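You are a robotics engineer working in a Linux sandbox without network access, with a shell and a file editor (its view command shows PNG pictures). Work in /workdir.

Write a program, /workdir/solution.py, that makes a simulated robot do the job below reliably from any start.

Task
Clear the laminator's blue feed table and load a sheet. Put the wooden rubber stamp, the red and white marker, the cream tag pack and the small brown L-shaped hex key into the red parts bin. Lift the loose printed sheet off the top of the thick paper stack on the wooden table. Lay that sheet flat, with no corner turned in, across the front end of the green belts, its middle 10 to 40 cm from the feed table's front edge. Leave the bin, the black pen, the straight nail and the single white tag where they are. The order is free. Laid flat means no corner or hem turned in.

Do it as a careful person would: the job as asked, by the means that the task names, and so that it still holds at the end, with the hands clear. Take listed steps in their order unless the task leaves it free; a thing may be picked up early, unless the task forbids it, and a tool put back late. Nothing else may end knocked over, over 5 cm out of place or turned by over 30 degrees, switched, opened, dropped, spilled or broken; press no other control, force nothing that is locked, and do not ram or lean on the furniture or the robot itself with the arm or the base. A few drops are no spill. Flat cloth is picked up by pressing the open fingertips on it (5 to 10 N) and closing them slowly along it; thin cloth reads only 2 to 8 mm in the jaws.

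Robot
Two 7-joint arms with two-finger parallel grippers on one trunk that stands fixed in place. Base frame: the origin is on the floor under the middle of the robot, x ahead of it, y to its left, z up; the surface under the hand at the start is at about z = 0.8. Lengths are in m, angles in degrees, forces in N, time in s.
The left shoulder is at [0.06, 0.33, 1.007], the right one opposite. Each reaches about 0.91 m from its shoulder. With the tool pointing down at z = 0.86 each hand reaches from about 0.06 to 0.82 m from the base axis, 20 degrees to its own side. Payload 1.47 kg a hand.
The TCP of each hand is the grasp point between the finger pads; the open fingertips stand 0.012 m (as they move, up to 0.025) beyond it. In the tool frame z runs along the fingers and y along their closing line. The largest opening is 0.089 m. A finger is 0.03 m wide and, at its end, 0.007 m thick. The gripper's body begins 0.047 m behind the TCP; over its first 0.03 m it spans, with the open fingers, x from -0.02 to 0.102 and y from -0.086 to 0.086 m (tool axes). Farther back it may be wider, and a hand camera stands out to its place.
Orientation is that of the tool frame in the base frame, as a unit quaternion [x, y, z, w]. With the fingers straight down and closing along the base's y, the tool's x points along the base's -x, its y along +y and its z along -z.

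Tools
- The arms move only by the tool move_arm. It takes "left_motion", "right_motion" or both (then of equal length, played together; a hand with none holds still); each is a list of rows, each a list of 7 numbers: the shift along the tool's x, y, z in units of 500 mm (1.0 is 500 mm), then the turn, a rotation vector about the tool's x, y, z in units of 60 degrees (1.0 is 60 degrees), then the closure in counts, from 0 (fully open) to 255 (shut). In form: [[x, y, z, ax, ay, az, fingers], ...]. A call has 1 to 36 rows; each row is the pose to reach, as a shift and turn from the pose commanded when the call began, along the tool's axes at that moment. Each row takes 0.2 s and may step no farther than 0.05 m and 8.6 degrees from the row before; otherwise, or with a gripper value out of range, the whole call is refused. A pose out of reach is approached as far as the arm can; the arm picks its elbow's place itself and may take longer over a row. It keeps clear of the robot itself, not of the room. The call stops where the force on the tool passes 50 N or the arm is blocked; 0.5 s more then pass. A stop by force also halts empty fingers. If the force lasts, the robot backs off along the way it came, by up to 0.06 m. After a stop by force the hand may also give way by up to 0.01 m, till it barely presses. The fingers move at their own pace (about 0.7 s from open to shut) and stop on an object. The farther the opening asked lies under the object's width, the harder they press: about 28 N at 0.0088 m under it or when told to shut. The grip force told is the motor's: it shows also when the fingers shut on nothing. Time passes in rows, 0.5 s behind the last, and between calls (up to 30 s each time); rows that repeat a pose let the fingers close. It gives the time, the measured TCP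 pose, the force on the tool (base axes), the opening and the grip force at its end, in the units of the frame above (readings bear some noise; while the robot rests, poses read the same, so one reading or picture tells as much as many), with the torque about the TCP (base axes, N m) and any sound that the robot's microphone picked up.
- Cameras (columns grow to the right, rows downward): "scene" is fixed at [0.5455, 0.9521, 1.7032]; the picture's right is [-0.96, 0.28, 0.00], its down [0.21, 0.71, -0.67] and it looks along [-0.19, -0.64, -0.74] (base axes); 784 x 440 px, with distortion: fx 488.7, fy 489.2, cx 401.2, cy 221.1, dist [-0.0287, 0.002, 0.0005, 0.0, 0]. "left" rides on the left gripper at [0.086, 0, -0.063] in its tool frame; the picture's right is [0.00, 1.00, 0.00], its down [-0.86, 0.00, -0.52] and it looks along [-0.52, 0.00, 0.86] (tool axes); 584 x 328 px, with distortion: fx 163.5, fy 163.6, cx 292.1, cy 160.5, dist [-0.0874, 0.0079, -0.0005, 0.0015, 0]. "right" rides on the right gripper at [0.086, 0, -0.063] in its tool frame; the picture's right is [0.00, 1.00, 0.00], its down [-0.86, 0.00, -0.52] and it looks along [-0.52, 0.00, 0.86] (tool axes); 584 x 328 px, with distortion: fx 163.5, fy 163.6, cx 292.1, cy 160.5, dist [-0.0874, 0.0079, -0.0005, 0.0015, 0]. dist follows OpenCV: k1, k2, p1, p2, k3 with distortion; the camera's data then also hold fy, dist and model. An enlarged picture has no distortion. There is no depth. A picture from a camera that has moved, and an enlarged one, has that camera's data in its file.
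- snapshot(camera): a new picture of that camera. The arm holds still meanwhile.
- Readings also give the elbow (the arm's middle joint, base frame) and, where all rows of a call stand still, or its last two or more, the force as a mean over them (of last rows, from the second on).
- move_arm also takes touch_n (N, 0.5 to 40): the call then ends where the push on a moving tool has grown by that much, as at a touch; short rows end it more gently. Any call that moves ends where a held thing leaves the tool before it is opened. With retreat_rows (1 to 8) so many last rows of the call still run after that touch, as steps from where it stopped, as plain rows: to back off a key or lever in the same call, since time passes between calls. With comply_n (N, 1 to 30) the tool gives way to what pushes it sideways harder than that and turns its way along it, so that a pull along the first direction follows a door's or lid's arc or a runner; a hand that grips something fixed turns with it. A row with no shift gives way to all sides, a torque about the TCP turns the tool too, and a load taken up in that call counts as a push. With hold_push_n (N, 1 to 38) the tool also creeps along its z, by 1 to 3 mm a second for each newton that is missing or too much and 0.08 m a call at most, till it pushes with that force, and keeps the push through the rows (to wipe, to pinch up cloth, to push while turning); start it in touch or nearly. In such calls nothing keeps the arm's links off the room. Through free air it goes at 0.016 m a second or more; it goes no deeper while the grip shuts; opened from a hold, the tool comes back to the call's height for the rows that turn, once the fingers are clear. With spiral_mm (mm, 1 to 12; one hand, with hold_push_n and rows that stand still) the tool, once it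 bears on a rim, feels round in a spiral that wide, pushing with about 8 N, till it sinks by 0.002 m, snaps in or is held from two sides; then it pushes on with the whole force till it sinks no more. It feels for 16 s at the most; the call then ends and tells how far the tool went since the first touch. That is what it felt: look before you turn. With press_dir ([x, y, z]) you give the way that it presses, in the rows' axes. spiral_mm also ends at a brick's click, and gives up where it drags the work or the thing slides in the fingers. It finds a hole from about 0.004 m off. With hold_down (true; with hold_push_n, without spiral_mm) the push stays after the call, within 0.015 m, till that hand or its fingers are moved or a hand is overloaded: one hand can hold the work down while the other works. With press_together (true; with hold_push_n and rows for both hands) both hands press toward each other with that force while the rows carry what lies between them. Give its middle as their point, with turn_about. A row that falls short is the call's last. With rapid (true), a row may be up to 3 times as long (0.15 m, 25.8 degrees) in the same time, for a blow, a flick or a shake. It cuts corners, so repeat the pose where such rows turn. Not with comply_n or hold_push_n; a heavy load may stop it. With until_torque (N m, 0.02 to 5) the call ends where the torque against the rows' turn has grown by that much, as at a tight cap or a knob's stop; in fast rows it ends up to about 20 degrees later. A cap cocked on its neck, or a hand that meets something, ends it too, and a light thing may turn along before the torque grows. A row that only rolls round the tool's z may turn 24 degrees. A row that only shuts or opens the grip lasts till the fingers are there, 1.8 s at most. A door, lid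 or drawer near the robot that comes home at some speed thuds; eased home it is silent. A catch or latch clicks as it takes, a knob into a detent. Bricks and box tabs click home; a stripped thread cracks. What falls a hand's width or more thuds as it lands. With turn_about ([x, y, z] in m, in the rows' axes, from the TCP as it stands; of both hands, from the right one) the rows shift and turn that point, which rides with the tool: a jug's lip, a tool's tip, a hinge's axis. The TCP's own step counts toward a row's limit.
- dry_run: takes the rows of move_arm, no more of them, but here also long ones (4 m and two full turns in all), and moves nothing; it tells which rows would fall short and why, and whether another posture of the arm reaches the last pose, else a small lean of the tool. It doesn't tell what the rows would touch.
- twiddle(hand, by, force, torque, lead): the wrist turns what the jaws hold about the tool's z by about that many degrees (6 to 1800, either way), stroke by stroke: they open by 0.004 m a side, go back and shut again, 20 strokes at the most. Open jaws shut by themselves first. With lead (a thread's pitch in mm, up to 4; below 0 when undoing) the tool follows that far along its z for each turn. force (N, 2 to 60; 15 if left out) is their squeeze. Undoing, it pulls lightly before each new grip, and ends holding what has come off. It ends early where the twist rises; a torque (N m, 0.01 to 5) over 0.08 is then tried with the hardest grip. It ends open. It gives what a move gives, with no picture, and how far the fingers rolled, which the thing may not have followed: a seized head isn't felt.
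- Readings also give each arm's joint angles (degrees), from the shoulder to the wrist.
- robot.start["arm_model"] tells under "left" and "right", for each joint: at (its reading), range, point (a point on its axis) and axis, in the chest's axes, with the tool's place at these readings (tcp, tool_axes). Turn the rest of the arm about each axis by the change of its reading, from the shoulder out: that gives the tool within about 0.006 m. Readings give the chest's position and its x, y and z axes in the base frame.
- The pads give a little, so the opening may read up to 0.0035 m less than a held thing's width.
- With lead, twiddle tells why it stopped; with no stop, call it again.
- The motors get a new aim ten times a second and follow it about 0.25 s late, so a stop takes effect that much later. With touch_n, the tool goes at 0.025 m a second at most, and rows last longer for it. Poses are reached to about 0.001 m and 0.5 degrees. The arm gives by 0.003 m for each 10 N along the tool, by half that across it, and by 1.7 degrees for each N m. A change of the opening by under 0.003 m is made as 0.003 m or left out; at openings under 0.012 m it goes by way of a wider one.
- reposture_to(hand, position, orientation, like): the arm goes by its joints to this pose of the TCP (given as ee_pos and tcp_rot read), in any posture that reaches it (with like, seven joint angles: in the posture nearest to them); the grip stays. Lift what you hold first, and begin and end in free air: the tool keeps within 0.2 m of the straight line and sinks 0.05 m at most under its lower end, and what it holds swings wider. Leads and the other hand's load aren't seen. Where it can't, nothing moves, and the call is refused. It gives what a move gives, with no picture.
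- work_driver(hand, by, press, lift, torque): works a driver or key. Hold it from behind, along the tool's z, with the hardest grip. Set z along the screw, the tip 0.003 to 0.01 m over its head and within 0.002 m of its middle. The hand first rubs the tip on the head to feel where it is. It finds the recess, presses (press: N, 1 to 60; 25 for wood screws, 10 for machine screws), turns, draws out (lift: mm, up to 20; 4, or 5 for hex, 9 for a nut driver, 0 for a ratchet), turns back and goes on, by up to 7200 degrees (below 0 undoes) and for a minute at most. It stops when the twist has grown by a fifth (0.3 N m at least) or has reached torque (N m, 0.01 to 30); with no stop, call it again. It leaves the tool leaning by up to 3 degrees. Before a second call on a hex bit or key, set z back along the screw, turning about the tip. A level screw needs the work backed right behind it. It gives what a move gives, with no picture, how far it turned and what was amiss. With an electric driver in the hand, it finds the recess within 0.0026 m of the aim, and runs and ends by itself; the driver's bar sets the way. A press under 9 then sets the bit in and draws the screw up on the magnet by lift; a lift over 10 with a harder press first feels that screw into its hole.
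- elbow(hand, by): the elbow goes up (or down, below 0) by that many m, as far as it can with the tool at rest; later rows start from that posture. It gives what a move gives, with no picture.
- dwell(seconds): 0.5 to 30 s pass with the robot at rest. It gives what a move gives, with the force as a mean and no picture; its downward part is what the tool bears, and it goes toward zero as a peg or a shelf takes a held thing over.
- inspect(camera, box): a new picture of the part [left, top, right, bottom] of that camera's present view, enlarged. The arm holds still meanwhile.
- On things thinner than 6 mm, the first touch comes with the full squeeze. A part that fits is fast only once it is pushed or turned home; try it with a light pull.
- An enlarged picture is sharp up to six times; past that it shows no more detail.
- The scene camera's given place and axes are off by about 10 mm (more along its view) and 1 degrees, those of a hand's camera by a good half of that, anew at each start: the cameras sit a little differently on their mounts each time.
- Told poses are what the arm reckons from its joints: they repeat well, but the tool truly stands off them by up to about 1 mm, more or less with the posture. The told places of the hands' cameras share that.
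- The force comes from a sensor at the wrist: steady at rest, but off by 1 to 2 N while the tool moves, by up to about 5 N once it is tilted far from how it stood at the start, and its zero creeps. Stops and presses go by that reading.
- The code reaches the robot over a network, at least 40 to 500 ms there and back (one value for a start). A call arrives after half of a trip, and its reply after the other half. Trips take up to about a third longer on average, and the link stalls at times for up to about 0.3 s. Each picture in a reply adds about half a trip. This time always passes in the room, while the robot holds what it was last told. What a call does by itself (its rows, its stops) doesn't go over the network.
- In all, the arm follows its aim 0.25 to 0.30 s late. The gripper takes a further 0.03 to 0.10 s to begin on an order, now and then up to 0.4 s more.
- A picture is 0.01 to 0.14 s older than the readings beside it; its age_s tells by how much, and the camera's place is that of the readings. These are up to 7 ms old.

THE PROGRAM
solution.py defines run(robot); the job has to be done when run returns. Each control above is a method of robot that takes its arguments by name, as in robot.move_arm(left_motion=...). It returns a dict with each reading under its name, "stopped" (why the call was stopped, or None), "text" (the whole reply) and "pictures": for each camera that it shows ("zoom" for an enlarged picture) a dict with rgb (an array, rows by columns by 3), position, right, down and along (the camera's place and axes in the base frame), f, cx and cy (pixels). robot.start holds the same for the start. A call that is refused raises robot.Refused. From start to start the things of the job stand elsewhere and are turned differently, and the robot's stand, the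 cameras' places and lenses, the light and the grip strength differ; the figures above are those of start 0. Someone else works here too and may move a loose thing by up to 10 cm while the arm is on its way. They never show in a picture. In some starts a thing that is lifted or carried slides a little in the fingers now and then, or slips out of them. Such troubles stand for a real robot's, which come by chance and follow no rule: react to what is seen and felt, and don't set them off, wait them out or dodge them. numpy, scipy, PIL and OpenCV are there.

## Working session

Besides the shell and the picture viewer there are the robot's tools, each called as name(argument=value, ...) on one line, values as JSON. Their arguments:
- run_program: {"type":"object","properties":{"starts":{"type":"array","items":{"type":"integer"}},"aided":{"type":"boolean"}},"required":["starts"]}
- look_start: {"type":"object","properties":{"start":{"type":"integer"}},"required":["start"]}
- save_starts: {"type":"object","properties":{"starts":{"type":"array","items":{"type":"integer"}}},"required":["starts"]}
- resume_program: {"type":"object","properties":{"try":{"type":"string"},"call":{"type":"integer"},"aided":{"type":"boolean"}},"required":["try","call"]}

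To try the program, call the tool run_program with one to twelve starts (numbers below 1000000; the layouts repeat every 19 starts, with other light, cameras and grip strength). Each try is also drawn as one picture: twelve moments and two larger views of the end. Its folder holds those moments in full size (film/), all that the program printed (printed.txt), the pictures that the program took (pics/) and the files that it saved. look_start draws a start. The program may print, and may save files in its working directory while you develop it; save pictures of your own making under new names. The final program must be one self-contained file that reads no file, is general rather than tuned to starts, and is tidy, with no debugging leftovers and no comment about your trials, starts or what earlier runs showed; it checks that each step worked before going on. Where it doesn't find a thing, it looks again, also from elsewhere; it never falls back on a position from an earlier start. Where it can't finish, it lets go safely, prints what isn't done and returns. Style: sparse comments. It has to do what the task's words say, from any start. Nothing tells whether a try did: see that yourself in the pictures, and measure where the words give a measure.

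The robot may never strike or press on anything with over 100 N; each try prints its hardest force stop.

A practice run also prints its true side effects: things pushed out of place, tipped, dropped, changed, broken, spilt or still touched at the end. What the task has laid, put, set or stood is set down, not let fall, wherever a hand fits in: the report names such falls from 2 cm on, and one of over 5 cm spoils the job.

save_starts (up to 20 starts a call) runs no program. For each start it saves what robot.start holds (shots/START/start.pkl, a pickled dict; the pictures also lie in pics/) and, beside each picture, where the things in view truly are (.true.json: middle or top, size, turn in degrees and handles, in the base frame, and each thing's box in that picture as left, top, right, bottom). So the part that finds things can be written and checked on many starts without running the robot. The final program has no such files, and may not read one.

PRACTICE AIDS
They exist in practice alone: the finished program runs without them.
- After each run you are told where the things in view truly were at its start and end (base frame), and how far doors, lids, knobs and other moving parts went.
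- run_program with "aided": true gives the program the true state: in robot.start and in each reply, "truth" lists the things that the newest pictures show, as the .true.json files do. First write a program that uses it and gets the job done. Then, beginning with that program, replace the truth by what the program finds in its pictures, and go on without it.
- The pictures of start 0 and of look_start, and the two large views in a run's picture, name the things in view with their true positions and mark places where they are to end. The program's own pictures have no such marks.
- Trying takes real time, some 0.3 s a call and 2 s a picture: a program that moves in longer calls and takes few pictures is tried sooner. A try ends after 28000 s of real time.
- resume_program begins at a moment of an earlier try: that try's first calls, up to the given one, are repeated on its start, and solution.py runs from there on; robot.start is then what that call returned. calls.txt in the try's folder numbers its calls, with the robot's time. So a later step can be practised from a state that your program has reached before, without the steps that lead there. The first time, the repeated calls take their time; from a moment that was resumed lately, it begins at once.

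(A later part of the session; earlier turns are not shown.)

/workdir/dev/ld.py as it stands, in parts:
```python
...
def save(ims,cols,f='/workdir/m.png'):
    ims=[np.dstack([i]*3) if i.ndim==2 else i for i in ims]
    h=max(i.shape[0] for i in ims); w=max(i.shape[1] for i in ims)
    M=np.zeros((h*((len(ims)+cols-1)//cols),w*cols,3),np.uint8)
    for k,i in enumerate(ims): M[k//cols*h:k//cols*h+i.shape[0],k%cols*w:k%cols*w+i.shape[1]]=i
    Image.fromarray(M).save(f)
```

```bash
cd /workdir && sed -n 880,1130p solution.py
```

```text
                 - 0.0003 * abs(leans[lean]).sum(1))
        options += [(worth[k], start[k], start[k] + stroke, R[k]) for k in np.flatnonzero(margin > 0)]
    return max(options, key=lambda option: option[0])[1:] if options else None


def fixtures(front, middle):
    """The side guide, its clamps, and the wooden table with the stack."""
    bulk = [((0.15, 0.62), (0.246, 0.28), 0.05), ((0.2, 0.5), (0.25, 0.45), 0.075), ((-0.1, 1.0), (0.33, 1.0), 0.26)]
    return bulk, np.array([front, middle, TABLE, 0.0])


# ---------------------------------------------------------------- the workplace

THINGS = {"hex key": [KEYS[1]], "marker": [MARKER], "tag pack": [PACK, PACK_ON_SIDE, PACK_ON_END],
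          "stamp": [STAMP, STAMP_ON_SIDE, STAMP_ON_END]}
# Looks at the table, in its own frame: TCP, camera side, pitch, and the patches (x range, y range) to enlarge.
LOOKS = [((0.27, -0.06, 1.12), -90, 20, [((0.05, 0.49), (-0.36, -0.12)), ((0.05, 0.49), (-0.18, 0.06))]),
         ((0.27, 0.08, 1.12), 90, 20, [((0.05, 0.49), (0.02, 0.26))])]
MORE_LOOKS = [((0.14, 0.0, 1.12), 0, 25, [((0.16, 0.58), (-0.37, 0.05)), ((0.16, 0.58), (-0.05, 0.37))]),
              ((0.42, -0.2, 1.1), -50, 30, [((0.42, 0.8), (-0.37, -0.1))]),
              ((0.45, 0.12, 1.12), 40, 30, [((0.42, 0.8), (0.1, 0.37))])]
BIN_LOOK = ((0.42, 0.0, 1.06), -10, 35)


class Workplace:
    """The robot, and what it has found out about the feed table and the bin."""

    def __init__(self, robot):
        self.robot = robot
        self.left, self.right = Arm(robot, "left"), Arm(robot, "right")
        self.eye = Eye(self.left)
        self.front = self.middle = self.bin = None

    def at(self, x, y, z):
        return np.array([self.front + x, self.middle + y, z])

    def patch(self, x, y, z=(TABLE, TABLE + 0.02)):
        return block(x, y, z) + self.at(0, 0, 0)

    def rise(self, arm, height=1.0):
        if arm.p[2] < height:
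            arm.move([*arm.p[:2], height])

    def stand(self, spot, yaw, pitch):
        """Brings the left hand to a place to look from; empty fingers open on the way."""
        self.rise(self.left)
        if self.left.width:
            self.left.width = OPEN
        pose = self.at(*spot), facing(yaw, pitch)
        if not self.left.travel(*pose):
            self.left.reposture(*pose)

    def let_go(self):
        """Sets down what the left hand may hold, opens it a little and lifts it."""
        arm = self.left
        if not arm.width and arm.read("opening") > 0.0008:
            arm.move([*arm.p[:2], TABLE + 0.025], touch_n=2)
        arm.grip(min(arm.read("opening") + 0.012, OPEN))
        self.rise(arm)

    def look(self, points=None, held=()):
        view = self.eye.look(points)
        view.hand += held
        return colours(view, self.eye.white)

    def find_table(self):
        pictures = self.robot.start["pictures"]
        found = rough_table(View(pictures["left"])) or rough_table(View(pictures["right"]))
        self.right.move([0.3, -0.5, 1.25])
        self.left.reposture([0.42, 0.15, 1.24], facing(-90, 20))
        for y, yaw in ((0.15, -90), (0.3, -90), (0.0, -90), (0.1, 90)):
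            if found is None:
                self.left.travel([0.35, y, 1.25], facing(yaw, 10))
                found = rough_table(self.eye.look())
        if found is None:
            raise Trouble("the feed table is not in sight")
        self.front, self.middle = found

        views = []
        for spot, yaw, pitch in (((0.25, 0.0, 0.99), -150, 0), LOOKS[0][:3], BIN_LOOK, ((0.15, -0.05, 1.25), 0, 20),
                                 ((0.25, -0.05, 0.98), 60, 10), LOOKS[1][:3]):
            self.stand(spot, yaw, pitch)
            views.append(self.eye.look())
        self.eye.white = table_white(views, *found)
        self.eye.mount, self.middle = calibrate(views, self.eye.white, *found)
        self.front = front_edge([views[1], views[-1]], self.front, self.middle)
        self.bin = self.spot_bin([colours(view, self.eye.white) for view in views[1:4]])

    def spot_bin(self, views):
        found = find_shape(views, BIN, lambda pose: pose[0] > self.front + 0.2 and abs(pose[1] - self.middle) < 0.35)
        if found is None:
            raise Trouble("the parts bin is not in sight")
        return found[0]

    def measure_bin(self, held=list):
        """Measures the bin's place anew and returns the picture; `held` gives the bulk of what the hand holds."""
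        self.stand(*BIN_LOOK)
        view = self.look(BIN.boxes(self.bin + [0, 0, 0.015, 0])[0], held())
        view.votes["red"][view.classes["wood"] | view.classes["cream"] | view.cover(self.contents(), 0.02)] = 0
        pose = refine([view], BIN, self.bin, 0.004)[0]
        self.bin = pose if likeness([view], BIN, pose) > 0.3 else self.spot_bin([self.look(None, held())])
        return view

    def contents(self):
        return [placed(block((-0.05, 0.05), (-0.08, 0.09), (0.0, 0.02)), self.bin)]


# ---------------------------------------------------------------- clearing the table

class Clearing:
    """Moves the four loose things into the bin with the left hand."""

    def __init__(self, place):
        self.place, self.arm = place, place.left
        self.lying = {}             # shape and pose of what is on the table
        self.stored = {}            # the same for what is in the bin, in the bin's frame
        self.set_down = set()       # what was let go in the bin, or shows there and nowhere else
        self.failed = []            # shape and pose of each pick that failed

    def on_table(self, points, wide=False):
        x, y = points[..., 0] - self.place.front, points[..., 1] - self.place.middle
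        bin_x, bin_y = np.moveaxis(abs(points[..., :2] - self.place.bin[:2]), -1, 0)
        return (x > 0.02) & (y > -0.37) & (y < (0.37 if wide else 0.245)) & ((bin_x > 0.075) | (bin_y > 0.118))

    def on_plate(self, points):
        x, y = points[..., 0] - self.place.front, points[..., 1] - self.place.middle
        return self.on_table(points) & (x > 0.096) & (y < 0.238) & (y > -0.35)

    def in_bin(self, points):
        inside = abs((points[..., :2] - self.place.bin[:2]) @ turn("Z", self.place.bin[3])[:2, :2])
        return (inside[..., 0] < 0.066) & (inside[..., 1] < 0.106)

    def bin_contents(self, besides=None):
        return [(shape, pose + self.place.bin) for name, (shape, pose) in self.stored.items() if name != besides]

    def neighbours(self, name):
        return [(shape.bulk, pose) for other, (shape, pose) in self.lying.items() if other != name and not shape.thin]

    def obstacles(self, name):
        return self.neighbours(name) + [(BIN.bulk, self.place.bin), fixtures(self.place.front, self.place.middle)]

    def failures(self, shape, pose):
        """How many picks failed for this way of lying at this place."""
        return sum(other is shape and np.linalg.norm(at[:2] - pose[:2]) < 0.015 for other, at in self.failed)

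    def recognise(self, views, name, area, wide):
        """A thing's way of lying and its pose within an area (x0, y0, x1, y1), or None."""
        if name == "hex key":
            others = [box for other, (shape, pose) in self.lying.items() if other != name for box in shape.boxes(pose)]
            least = 0.75 if name in self.set_down else 0.3
            return find_key(views, area, others + BIN.boxes(self.place.bin), self.on_plate, TABLE, least)
        for view in views:
            view.votes["red"][view.cover(BIN.boxes(self.place.bin), 0.005)] = 0

        def allowed(pose):
            return self.on_table(pose, wide) and area[0] < pose[0] < area[2] and area[1] < pose[1] < area[3]

        found = [(shape, *match) for shape in THINGS[name] if (match := find_shape(views, shape, allowed))]
        return min(found, key=lambda item: (self.failures(*item[:2]) // 2, -item[2]))[:2] if found else None

    def survey(self):
        """Finds what lies on the table, and looks from more places for what should be there."""
        place, views = self.place, []
        area = [*place.at(0.02, -0.37, 0)[:2], *place.at(0.8, 0.37, 0)[:2]]
        for looks in (LOOKS[::-1] if self.arm.R[1, 0] > 0 else LOOKS, MORE_LOOKS):
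            for spot, yaw, pitch, patches in looks:
                place.stand(spot, yaw, pitch)
                views += [place.look(place.patch(*patch)) for patch in patches]
            self.lying = {}
            for name in reversed(THINGS):
                found = self.recognise(views, name, area, looks is MORE_LOOKS)
                if found:
                    self.lying[name] = found
            if all(name in self.lying or name in self.set_down for name in THINGS):
                break
        for name in set(self.lying) - self.set_down:
            self.stored.pop(name, None)
        self.set_down = set(self.stored)

    def check_bin(self, name):
        """Looks into the bin and notes where the thing has come to rest, if it shows there."""
        place, view = self.place, self.place.measure_bin()
        shape, noted = self.stored.get(name, (THINGS[name][0], np.array([0, 0, BIN_FLOOR - TABLE, 0])))
        noted = noted + place.bin
        others = [box for other, pose in self.bin_contents(name) if not other.thin for box in other.boxes(pose)]
        if shape.thin:
            area = np.r_[place.bin[:2] - 0.13, place.bin[:2] + 0.13]
            shape, pose = find_key([view], area, others, self.in_bin, BIN_FLOOR, 0.5) or (shape, None)
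        elif shape is MARKER:
            barrel = view.cover(place.contents(), 0.02) & ~view.cover(others, 0.0) & (view.votes["white"] > 0)
            pose = patch_pose(view, barrel, shape, BIN_FLOOR)
            if pose is not None:
                pose[3] = noted[3] + wrap(pose[3] - noted[3], 180)
                pose[:3] = placed(np.array([0.02, 0, 0]), pose)
        else:
            shown = view.cover(place.contents(), 0.08) & (view.votes[next(iter(shape.parts))] > 0)
            pose = patch_pose(view, shown, shape, noted[2])
        if pose is not None and self.in_bin(pose):
            self.stored[name] = shape, pose - place.bin

    def plan(self, name, seed, grip=None, blocked=()):
        (shape, pose), around = self.lying[name], self.obstacles(name)
        if grip:
            options = [grip]
        elif shape.thin:
            kinds = key_grips(shape, pose, around, self.place.middle, self.on_plate)
            options = [kinds[self.failures(shape, pose) % len(kinds)]]
        else:
            options = [Grip(shape.grip[0], shape.grip[0] + spare) for spare in (0.018, 0.011)]
        stored = self.bin_contents(name) + list(blocked)
        for grip in options:
            plan = plan_transfer(shape, pose, around, self.place.bin, stored, grip, seed)
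            if plan.room > 0.004:
                break
        return plan

    def choose(self, tries):
        """The first thing that no other one hems in; those that failed often come last."""
        names, plans = [name for name in THINGS if name in self.lying and tries[name] < 9], {}
        for name in sorted(names, key=lambda name: tries[name] // 3):
            plans[name] = plan = self.plan(name, tries[name])
            if plan.room > -0.004 and plan.grip.room(self.lying[name][1], self.neighbours(name)) > 0.004:
                return name, plan
        return max(plans.items(), key=lambda item: item[1].room, default=(None, None))

    def check_hold(self, name, plan, complaint="slipped out"):
        least = 0.001 if plan.shape.thin else plan.grip.width - 0.006
        if not least < self.arm.read("opening") < plan.grip.width + 0.006:
            raise Trouble(f"the {name} {complaint}")

    def held(self, plan):
        axes = self.arm.R @ plan.grip.axes.T
        return [(box - plan.grip.point) @ axes.T + self.arm.p for box in plan.shape.boxes(np.zeros(4))]

    def hover(self, name, plan):
        if plan.room < -0.006:
            raise Trouble(f"there is no room for the hand round the {name}")
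        p, R = plan.grip.on(self.lying[name][1])
        self.place.rise(self.arm)
        self.arm.width = plan.grip.gape
        if not (self.arm.travel([*p[:2], max(p[2] + 0.1, 0.985)], R) and self.arm.move(p + 0.07 * UP)):
            raise Trouble(f"cannot get over the {name}")

    def aim(self, name, plan):
        """Brings the hand over a thing and measures it from close by; returns a plan that suits how it lies."""
        self.hover(name, plan)
        for seed in (1, 2):
            shape, pose = self.lying[name]
            view = self.place.look(np.vstack(shape.boxes(pose))[:, None] + block((-0.02, 0.02), (-0.02, 0.02), (0,)))
            found = self.recognise([view], name, np.r_[pose[:2] - 0.075, pose[:2] + 0.075], True)
            if not found:
```

View /workdir/m.png

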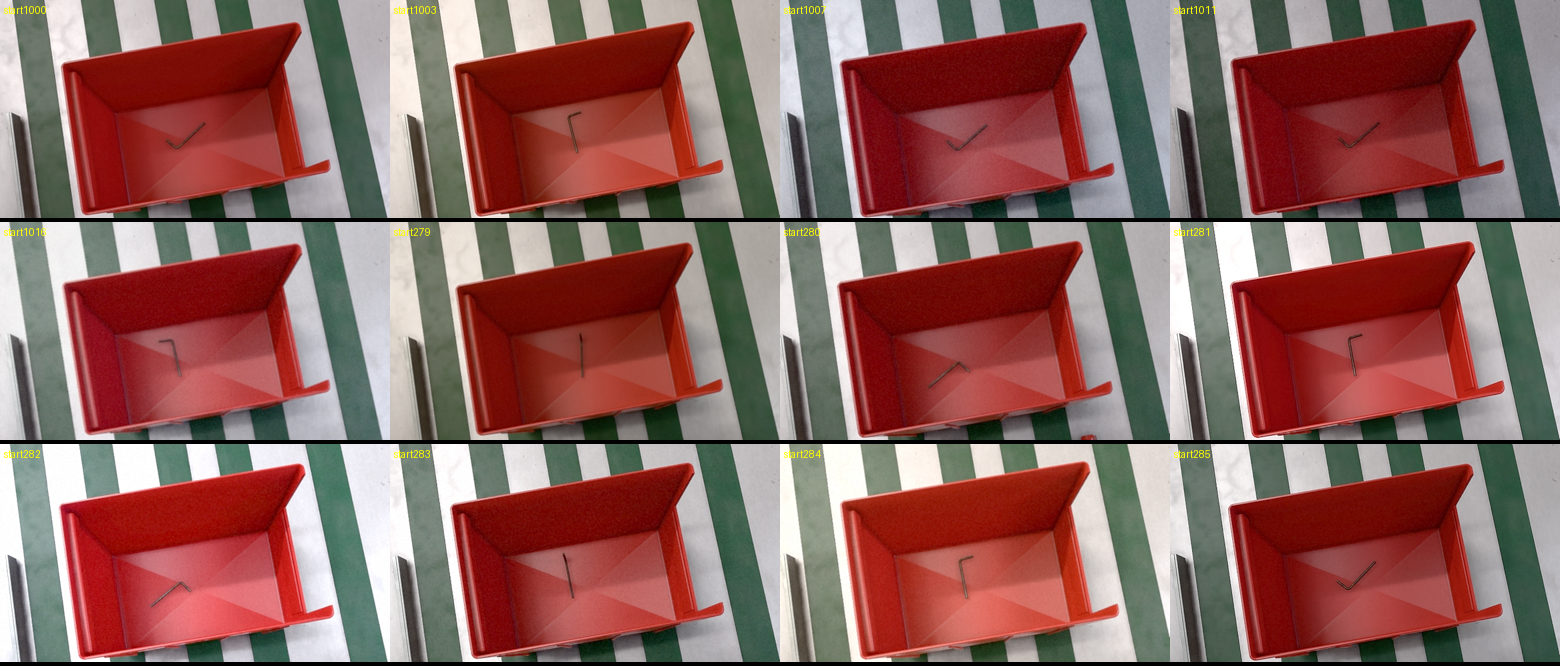

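View /workdir/m2.png

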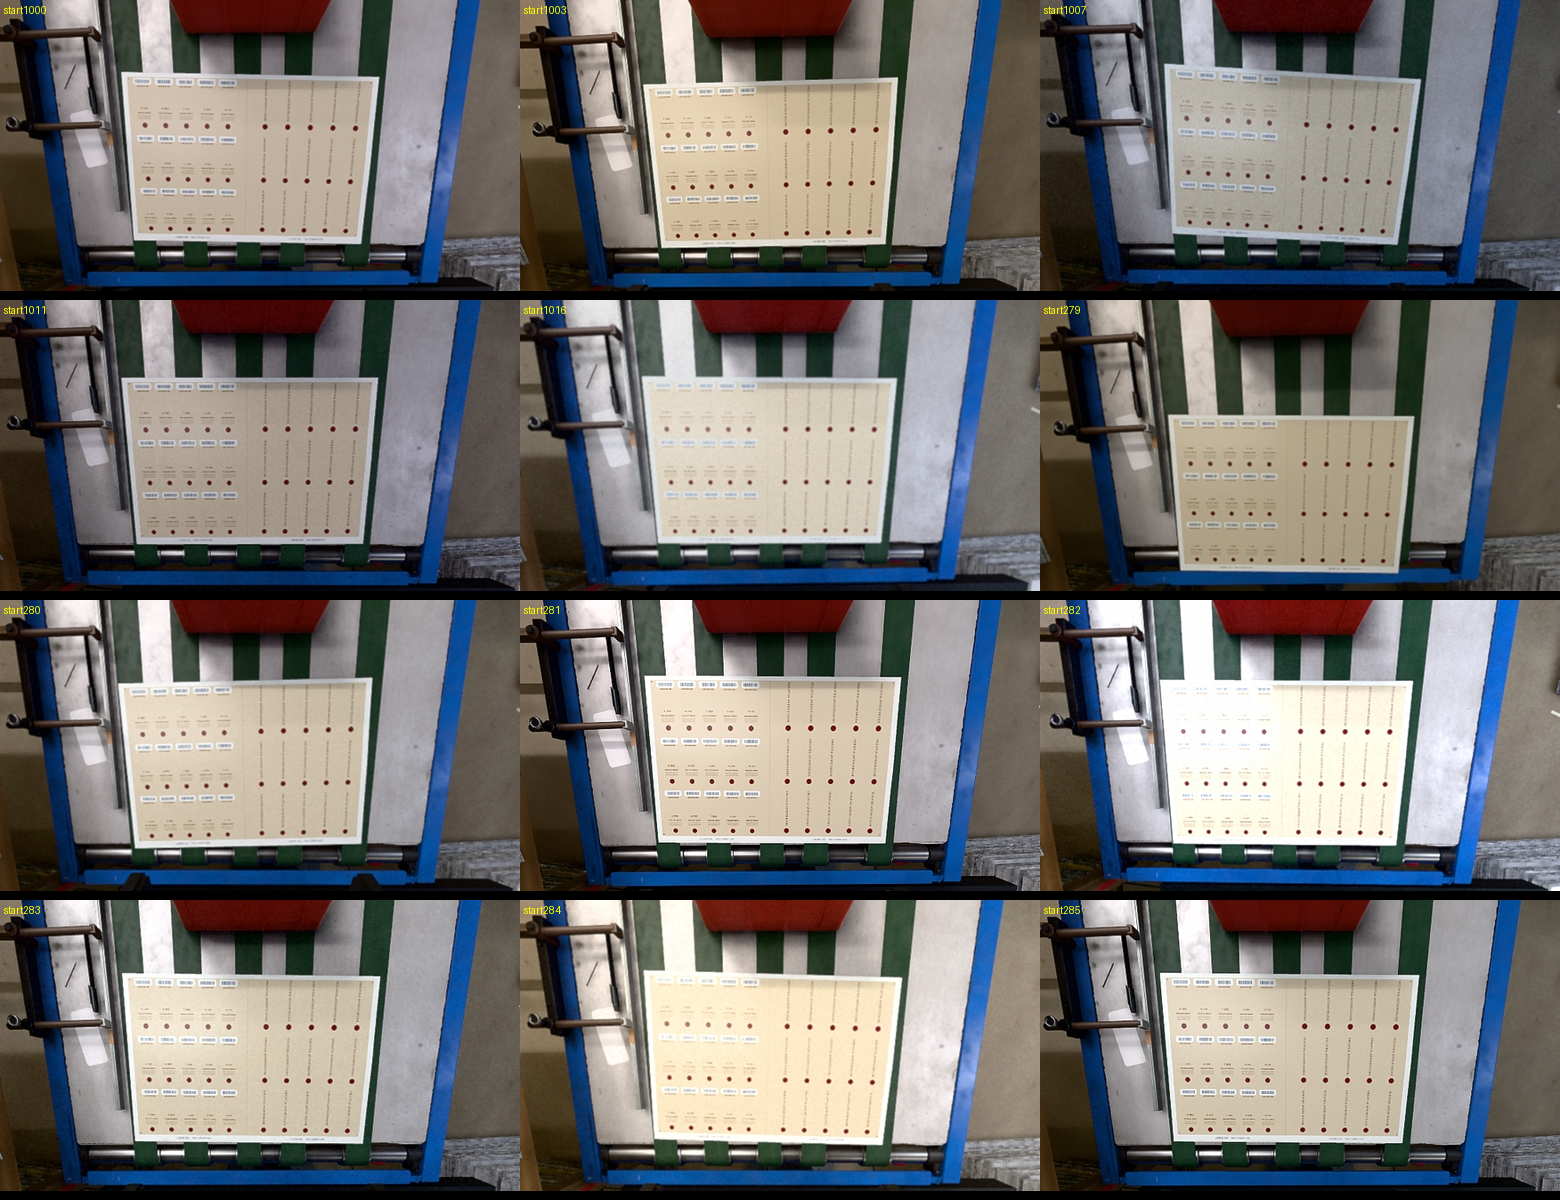

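```bash
cd /workdir && sed -n 1130,1404p solution.py
```

```text
            if not found:
                raise Trouble(f"the {name} is no longer where it lay")
            self.set_down.discard(name)
            self.stored.pop(name, None)
            twist = 0 if shape.round else wrap(found[1][3] - pose[3], 180 if name == "tag pack" else 360)
            offset = np.linalg.norm(found[1][:2] - pose[:2])
            if found[0] is shape and offset < (0.003 if shape.thin else 0.012) and abs(twist) < 12:
                self.lying[name] = shape, np.r_[found[1][:3], pose[3] + twist]
                break
            self.lying[name] = found
            plan = self.plan(name, seed)
            if plan.grip.room(self.lying[name][1], self.neighbours(name)) < 0.002:
                raise Trouble(f"the {name} lies too close to something else")
            self.hover(name, plan)
        return plan

    def pick(self, name, plan):
        arm, thin = self.arm, plan.shape.thin
        p, R = plan.grip.on(self.lying[name][1])
        arm.move(p + 0.05 * UP, R, touch_n=6)
        if not arm.reply["stopped"] and arm.move(p + 0.004 * UP, touch_n=6):
            arm.move(p - (0.014 if thin else 0) * UP, step=0.001, touch_n=3)
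        if arm.p[2] > p[2] + 0.004:
            raise Trouble(f"the fingers met something beside the {name}")
        if thin:
            # The pads only reach so thin a thing while the fingertips bear on the table.
            arm.play([(arm.p, arm.R)] * 4, hold_push_n=7)
            for width in (*np.arange(plan.grip.gape - 0.01, 0.035, -0.01), 0.0):
                arm.grip(width, hold_push_n=7)
        else:
            if arm.reply["stopped"]:
                arm.move([*p[:2], arm.p[2] + 0.001], R)
            arm.grip(0.0)
        self.check_hold(name, plan, "was missed")

    def lift(self, name, plan):
        p, R = plan.grip.on(self.lying[name][1])
        for height, step in ((0.02, 0.01), (BIN_RIM + 0.02 - TABLE, 0.03)):
            self.arm.move(p + height * UP, R, step)
            self.check_hold(name, plan)

    def shift(self, name, plan):
        """Moves the key, just clear of the table, to where it can be gripped firmly."""
        arm, (p, R) = self.arm, plan.grip.on(self.lying[name][1])
        end = p + plan.grip.way
        if arm.follow([(p + 0.008 * UP, R), (end + 0.008 * UP, R)], step=0.01):
            arm.move(end - 0.003 * UP, step=0.002, touch_n=3)
        arm.grip(arm.read("opening") + 0.012)
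        self.place.rise(arm)

    def rake(self, name):
        """Pushes a hemmed-in thing into the open with the shut fingers; False if no stroke gives it more room."""
        arm, (shape, pose) = self.arm, self.lying[name]
        stroke = plan_stroke(shape, pose, self.obstacles(name), self.on_plate)
        if stroke is None:
            return False
        start, end, R = stroke
        self.place.rise(arm)
        arm.width = 0.0
        if arm.travel([*start[:2], 0.985], R) and arm.move(start + 0.09 * UP) and arm.move(start, touch_n=4):
            arm.move(end, touch_n=8)
            arm.move(arm.p + 0.008 * (start - end) / np.linalg.norm(start - end) + 0.003 * UP, step=0.01)
        self.place.rise(arm)
        arm.width = OPEN
        return True

    def bin_is_there(self, plan):
        view = self.place.look(None, self.held(plan))
        view.votes["red"][view.cover(self.place.contents(), 0.02)] = 0
        return likeness([view], BIN, self.place.bin) > 0.1

    def put(self, name, plan):
        arm, shape, blocked = self.arm, plan.shape, []
        for attempt in range(4):
            p, R = plan.release
            top = p + (plan.lift + 0.01) * UP
            there = arm.move([*arm.p[:2], max(arm.p[2], top[2])], step=0.03) and arm.travel(top, R, step=0.03)
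            self.check_hold(name, plan)
            if there and self.bin_is_there(plan):
                if arm.move(p + 0.012 * UP, touch_n=5):
                    arm.move(p - plan.drop * UP, step=0.002, touch_n=3)
                self.check_hold(name, plan)
                if arm.p[2] < p[2] + 0.022:
                    arm.grip(max(arm.read("opening"), plan.grip.width) + AJAR)
                    raised = max(arm.p[2] - p[2] + plan.drop, 0)
                    self.stored[name] = shape, plan.rest + [0, 0, raised, 0] - self.place.bin
                    self.set_down.add(name)
                    arm.move(arm.p + 0.03 * UP, step=0.008)
                    arm.move(top + 0.01 * UP, R)
                    return
                blocked.append((shape, plan.rest))
            self.place.measure_bin(lambda: self.held(plan))
            self.check_hold(name, plan)
            plan = self.plan(name, attempt + 1, plan.grip, blocked)
        p, R = plan.grip.on(self.lying[name][1])
        if arm.travel([*p[:2], 1.0], R):
            arm.move(p + 0.06 * UP)
        raise Trouble(f"there is no way down into the bin for the {name}")

    def run(self):
        """Returns what is left undone."""
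        tries, strokes = dict.fromkeys(THINGS, 0), dict.fromkeys(THINGS, 0)
        while True:
            self.survey()
            name, plan = self.choose(tries)
            if name is None:
                return [f"the {name} is not in the bin" for name in THINGS if name not in self.stored]
            hemmed_in = plan.room < 0.002 * tries[name] - 0.004 and not plan.shape.thin
            if hemmed_in and strokes[name] < 2 + tries[name] and name not in self.set_down and self.rake(name):
                strokes[name] += 1
                continue
            tries[name] += 1
            try:
                plan = self.aim(name, plan)
                self.pick(name, plan)
                if plan.grip.way is not None:
                    self.shift(name, plan)
                    continue
                self.lift(name, plan)
                self.put(name, plan)
            except Trouble as trouble:
                print(f"Trying again: {trouble}.")
                self.failed.append(self.lying[name])
                self.place.let_go()
            self.check_bin(name)


# ---------------------------------------------------------------- loading the sheet

STACK_LOOKS = [((0.25, 0.3, 1.3), 0, 20), ((0.2, 0.4, 1.32), 0, 30), ((0.22, 0.42, 1.3), 50, 30)]
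BELT_LOOKS = [((0.15, 0.0, 1.2), 0, 20), ((0.27, -0.06, 1.15), -90, 20)]
LAST_DIP = 62


def dipped(dip, yaw=0.0):
    """Tool axes for holding the sheet: the fingers point toward +y and dip below the level."""
    return turn("ZX", yaw, 90 - dip) @ facing(0)


class Loading:
    """Takes the sheet by the end that overhangs the stack and lays it on the belts with the left hand."""

    def __init__(self, place):
        self.place, self.arm = place, place.left

    def goal(self):
        """The sheet's place: well onto the belts, short of the bin, and where the hand still reaches its end."""
        place = self.place
        pose = np.r_[place.at(0.245, -0.008, TABLE), 90.0]
        pose[0] = max(min(pose[0], BIN.boxes(place.bin)[0][:, 0].min() - WIDTH / 2 - 0.025), place.front + 0.13)
        while pose[0] > place.front + 0.17 and reach_left(*self.arc(pose)[-1]) < 0.008:
            pose[0] -= 0.005
        return pose

    def arc(self, goal):
        """Poses that tip the hanging sheet over its far edge, nearly taut so that it cannot curl under."""
        poses = []
        for angle in (85, 75, 60, 45, 30, 15, 5):
            chord = (LENGTH - 0.002 - 0.014 * (1 - angle / 90)) * turn("X", -angle) @ [0, -1, 0]
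            poses.append((goal[:3] + [0, LENGTH / 2, 0] + chord, dipped(np.clip(angle + 40, LAST_DIP, 80))))
        return poses

    def find_edge(self):
        for look in STACK_LOOKS:
            self.place.stand(*look)
            view = self.place.look()
            for share in (0.85, 0.96):
                edge = sheet_edge(view, self.place.front, self.place.middle, share)
                if edge is not None:
                    return edge
        raise Trouble("the sheet is not in sight on the stack")

    def check_hold(self, complaint="slipped out"):
        if not 0.0006 < self.arm.read("opening") < 0.005:
            raise Trouble(f"the sheet {complaint}")

    def pinch(self, edge):
        arm, place, R = self.arm, self.place, dipped(0, edge[3] - 90)
        arm.width = 0.045
        arm.travel(place.at(0.22, 0.1, 1.15), facing(0))
        arm.reposture(place.at(0.22, 0.15, 1.15), R, like=[20, 0, 0, 110, -70, 115, 40])
        if not arm.move(edge[:3] - 0.07 * R[:, 2], R):
            raise Trouble("cannot get to the sheet's edge")
        if not arm.move(edge[:3], touch_n=3):
            arm.move(arm.p - 0.006 * R[:, 2], R)
        arm.grip(0.0)
        self.check_hold("was missed")

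    def lay(self, goal):
        arm, at, x = self.arm, self.place.at, goal[0] - self.place.front
        arm.move(arm.p + 0.04 * UP, step=0.012)
        self.check_hold()
        lift = [(at(x, y, z), dipped(0)) for y, z in ((0.32, 1.3), (0.27, 1.45), (0.17, 1.43))]
        hang = [(at(x, y, z), dipped(dip)) for y, z, dip in ((0.15, 1.33, 25), (0.17, 1.275, 65))]
        for poses, step in ((lift, 0.025), (hang, 0.02), (self.arc(goal), 0.018)):
            arm.follow(poses, step)
            self.check_hold()
        if arm.p[2] > TABLE + 0.06:
            raise Trouble("the hand does not get down with the sheet")
        arm.grip(0.03)
        arm.move(arm.p + [0, -0.025, 0.01], dipped(80), step=0.006)
        arm.move([*arm.p[:2], 1.0], facing(0))

    def back_off(self):
        """Takes the hand away from the stack, or sets the sheet's edge down if it still holds it."""
        arm = self.arm
        if arm.R[2, 2] > -0.3 and arm.p[2] < 1.1:
            arm.grip(0.045)
            arm.move(arm.p - 0.08 * arm.R[:, 2])
            arm.move(self.place.at(0.22, 0.15, 1.15))
        else:
            self.place.let_go()
        arm.travel(self.place.at(0.22, 0.1, 1.15), facing(0))

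    def find_laid(self):
        """Pose of the sheet if it lies on the feed table, else None; and whether its corners lie flat."""
        place, views = self.place, []
        for look in BELT_LOOKS:
            place.stand(*look)
            views.append(place.look(place.patch((0.0, 0.5), (-0.37, 0.33))))
            found = find_shape(views, SHEET, lambda pose: pose[0] > place.front and abs(pose[1] - place.middle) < 0.3)
            if found:
                return np.r_[found[0][:3], 90 + wrap(found[0][3] - 90, 180)], corners_out(views[-1], found[0])
        return None, False

    def lies_well(self, pose):
        pose = pose - [self.place.front, self.place.middle, 0, 0]
        clear_of_guide = SHEET.boxes(pose)[0][:, 1].max() < 0.255
        return 0.12 < pose[0] < 0.36 and abs(pose[1]) < 0.06 and abs(pose[3] - 90) < 10 and clear_of_guide

    def slide(self, pose, goal):
        """Shifts the lying sheet with the open fingertips."""
        arm, twist = self.arm, goal[3] - pose[3]
        p, R = pose[:3] + fingertip(OPEN) * UP, facing(-twist / 2)
        arm.travel(p + 0.12 * UP, R)
        arm.move(p - 0.006 * UP, touch_n=4)
        if arm.p[2] < p[2] + 0.01:
            arm.move([*goal[:2], arm.p[2]], turn("Z", twist) @ R, step=0.006, hold_push_n=6)
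        self.place.rise(arm)

    def run(self):
        """Returns what is left undone."""
        pose, laid = None, False
        for _ in range(6):
            if pose is not None:
                self.slide(pose, self.goal())
            elif laid:
                return ["the sheet was laid down, but cannot be made out on the belts"]
            else:
                edge = self.find_edge()
                try:
                    self.pinch(edge)
                    self.lay(self.goal())
                    laid = True
                except Trouble as trouble:
                    print(f"Trying again: {trouble}.")
                    self.back_off()
            pose, flat = self.find_laid()
            if pose is not None and self.lies_well(pose):
                return [] if flat else ["a corner of the sheet is turned in"]
        return ["the sheet does not lie flat across the belts"]


def run(robot):
    place = Workplace(robot)
    undone = ["the table is not cleared", "the sheet is not laid"]
    try:
        place.find_table()
        undone[:1] = Clearing(place).run()
        undone[-1:] = Loading(place).run()
    except (Trouble, robot.Refused) as trouble:
        print(f"Stopped: {trouble}.")
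        place.let_go()
    place.rise(place.left, 1.1)
    print("Not done: " + "; ".join(undone) + "." if undone else "Done.")
```

```bash
cd /workdir && python3 - <<'E'
from PIL import Image,ImageDraw
L=[('041_start269',['077','086','096','113','120','126']),('042_start280',['030','037','038','045','060','067']),('042_start280',['068','075','099','103','110','115'])]
W=Image.new('RGB',(6*300,3*260))
for r,(d,ns) in enumerate(L):
    for c,n in enumerate(ns):
        im=Image.open(f'runs/{d}/pics/{n}_zoom.png').convert('RGB'); im.thumbnail((298,258))
        ImageDraw.Draw(im).text((3,3),d[-3:]+' '+n,fill='yellow'); W.paste(im,(c*300,r*260))
W.save('m3.png')
E
sed -n 20,60p runs/042_start280/calls.txt | tr '\n' ';'
```

```text
20 30.9 s snapshot;21 31.9 s move_arm;22 33.8 s move_arm;23 33.8 s snapshot;24 37.7 s move_arm;25 37.7 s inspect;26 40.2 s move_arm;27 42.6 s move_arm;28 44.0 s reposture_to;29 46.2 s move_arm;30 46.3 s inspect;31 46.4 s inspect;32 51.5 s move_arm;33 53.8 s move_arm;34 56.0 s move_arm;35 57.4 s move_arm;36 57.5 s inspect;37 59.2 s move_arm;38 61.8 s move_arm;39 63.7 s move_arm;40 65.1 s move_arm;41 67.5 s move_arm;42 71.5 s move_arm;43 73.1 s move_arm;44 75.1 s move_arm;45 76.9 s move_arm;46 79.3 s move_arm;47 80.5 s reposture_to;48 80.5 s inspect;49 83.0 s move_arm;50 85.4 s move_arm;51 86.7 s reposture_to;52 88.9 s move_arm;53 89.0 s inspect;54 89.1 s inspect;55 94.2 s move_arm;56 96.3 s move_arm;57 98.6 s move_arm;58 100.0 s move_arm;59 100.1 s inspect;60 101.8 s move_arm;
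```

View /workdir/m3.png

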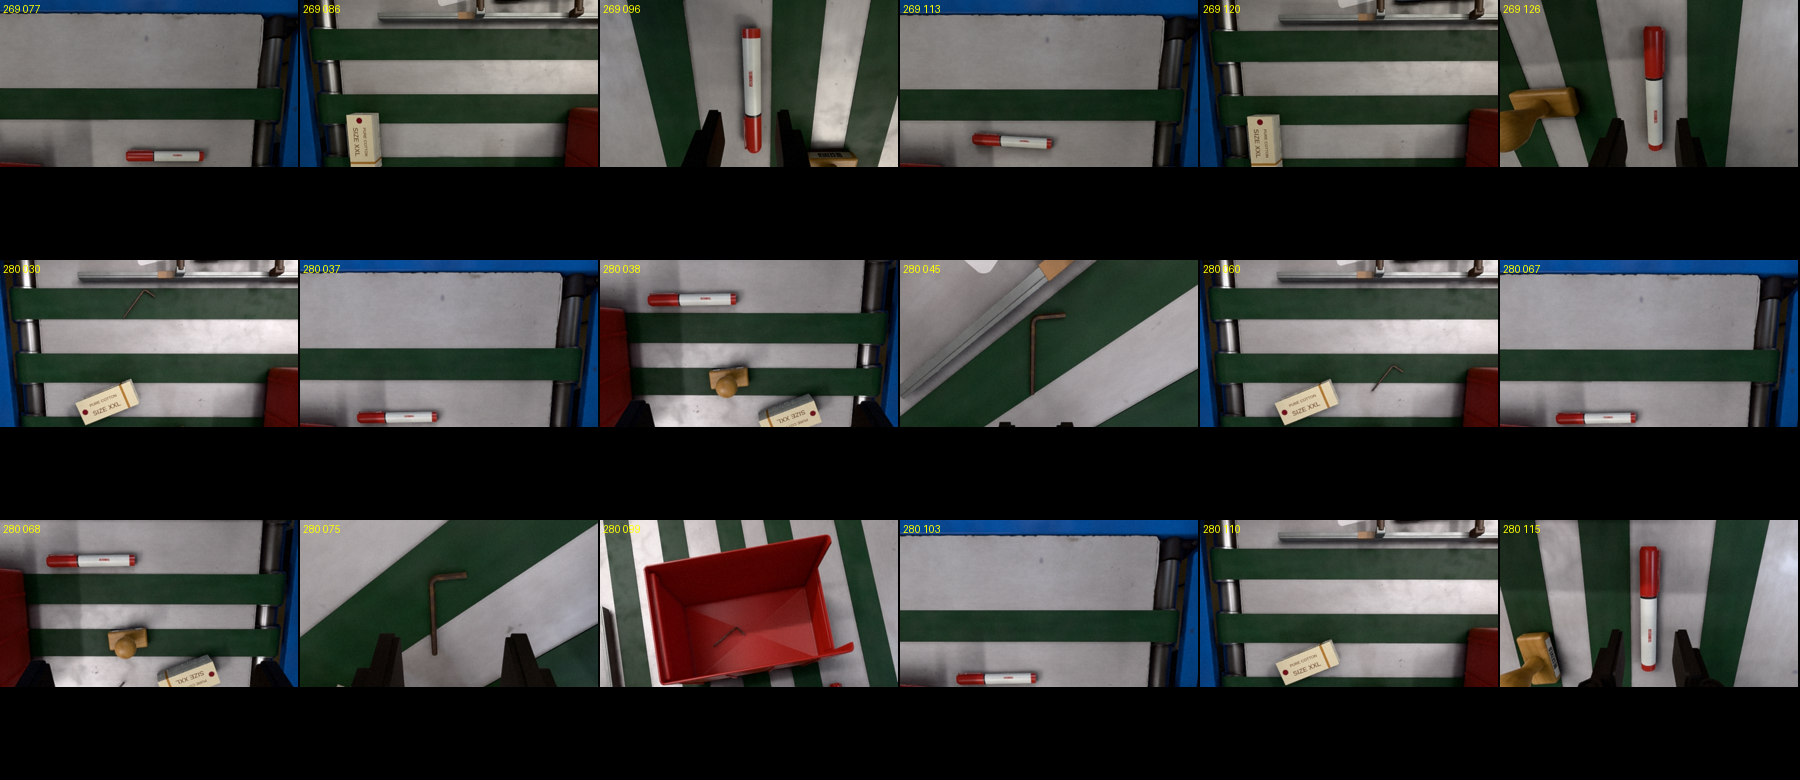

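```bash
cd /workdir && python3 - <<'E'
from PIL import Image,ImageDraw
import glob,json
def zs(d): return [p.split('/')[-1][:3] for p in sorted(glob.glob(f'runs/{d}/pics/*_zoom.png'))]
def after(d,n,k=5):
    z=zs(d); i=z.index(n); return (d,z[i-1:i+k])
L=[after('042_start280','125'),after('041_start267','104'),after('041_start274','109'),after('042_start284','102'),after('042_start284','137'),after('042_start1016','097'),after('041_start278','145'),after('042_start282','140'),after('042_start285','147')]
W=Image.new('RGB',(6*280,len(L)*160))
for r,(d,ns) in enumerate(L):
    for c,n in enumerate(ns):
        im=Image.open(f'runs/{d}/pics/{n}_zoom.png').convert('RGB'); im.thumbnail((278,158))
        ImageDraw.Draw(im).text((3,3),d[9:]+' '+n,fill='yellow'); W.paste(im,(c*280,r*160))
W.save('m3.png')
E
cat runs/04[12]_*/printed.txt | sort | uniq -c; grep -l slipped runs/04[12]_*/printed.txt | wc -l; md5sum solution.py; grep -n "open(\|np.load\|pickle\|imread\|truth" solution.py; python3 -m py_compile solution.py && echo ok
```

```text
     24 Done.
      5 Trying again: the marker slipped out.
      2 Trying again: the marker was missed.
      5 Trying again: the tag pack slipped out.
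8
bc454b5bb6eebae07e45a2bef6c38a87  solution.py
ok
```

View /workdir/m3.png

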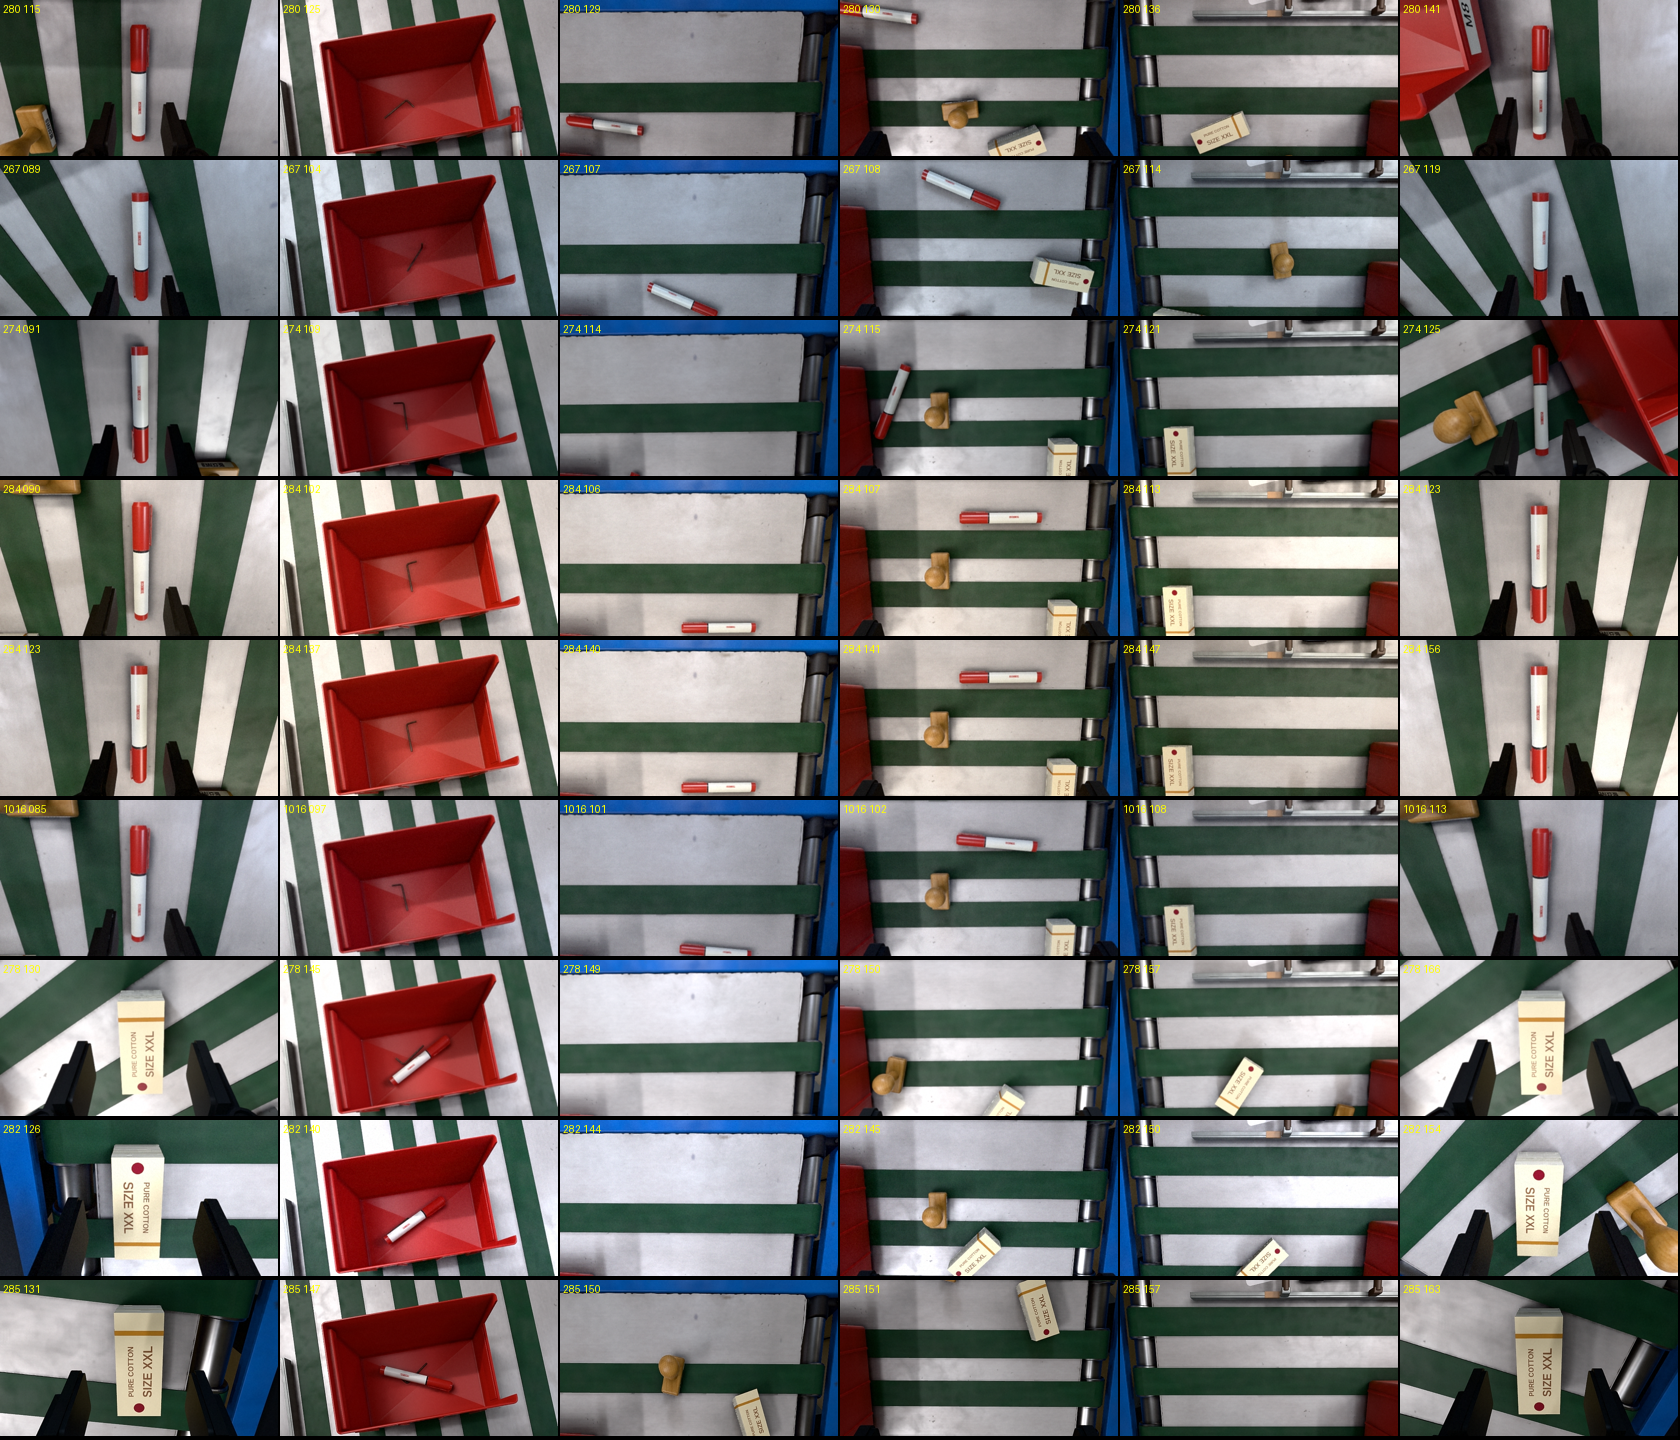

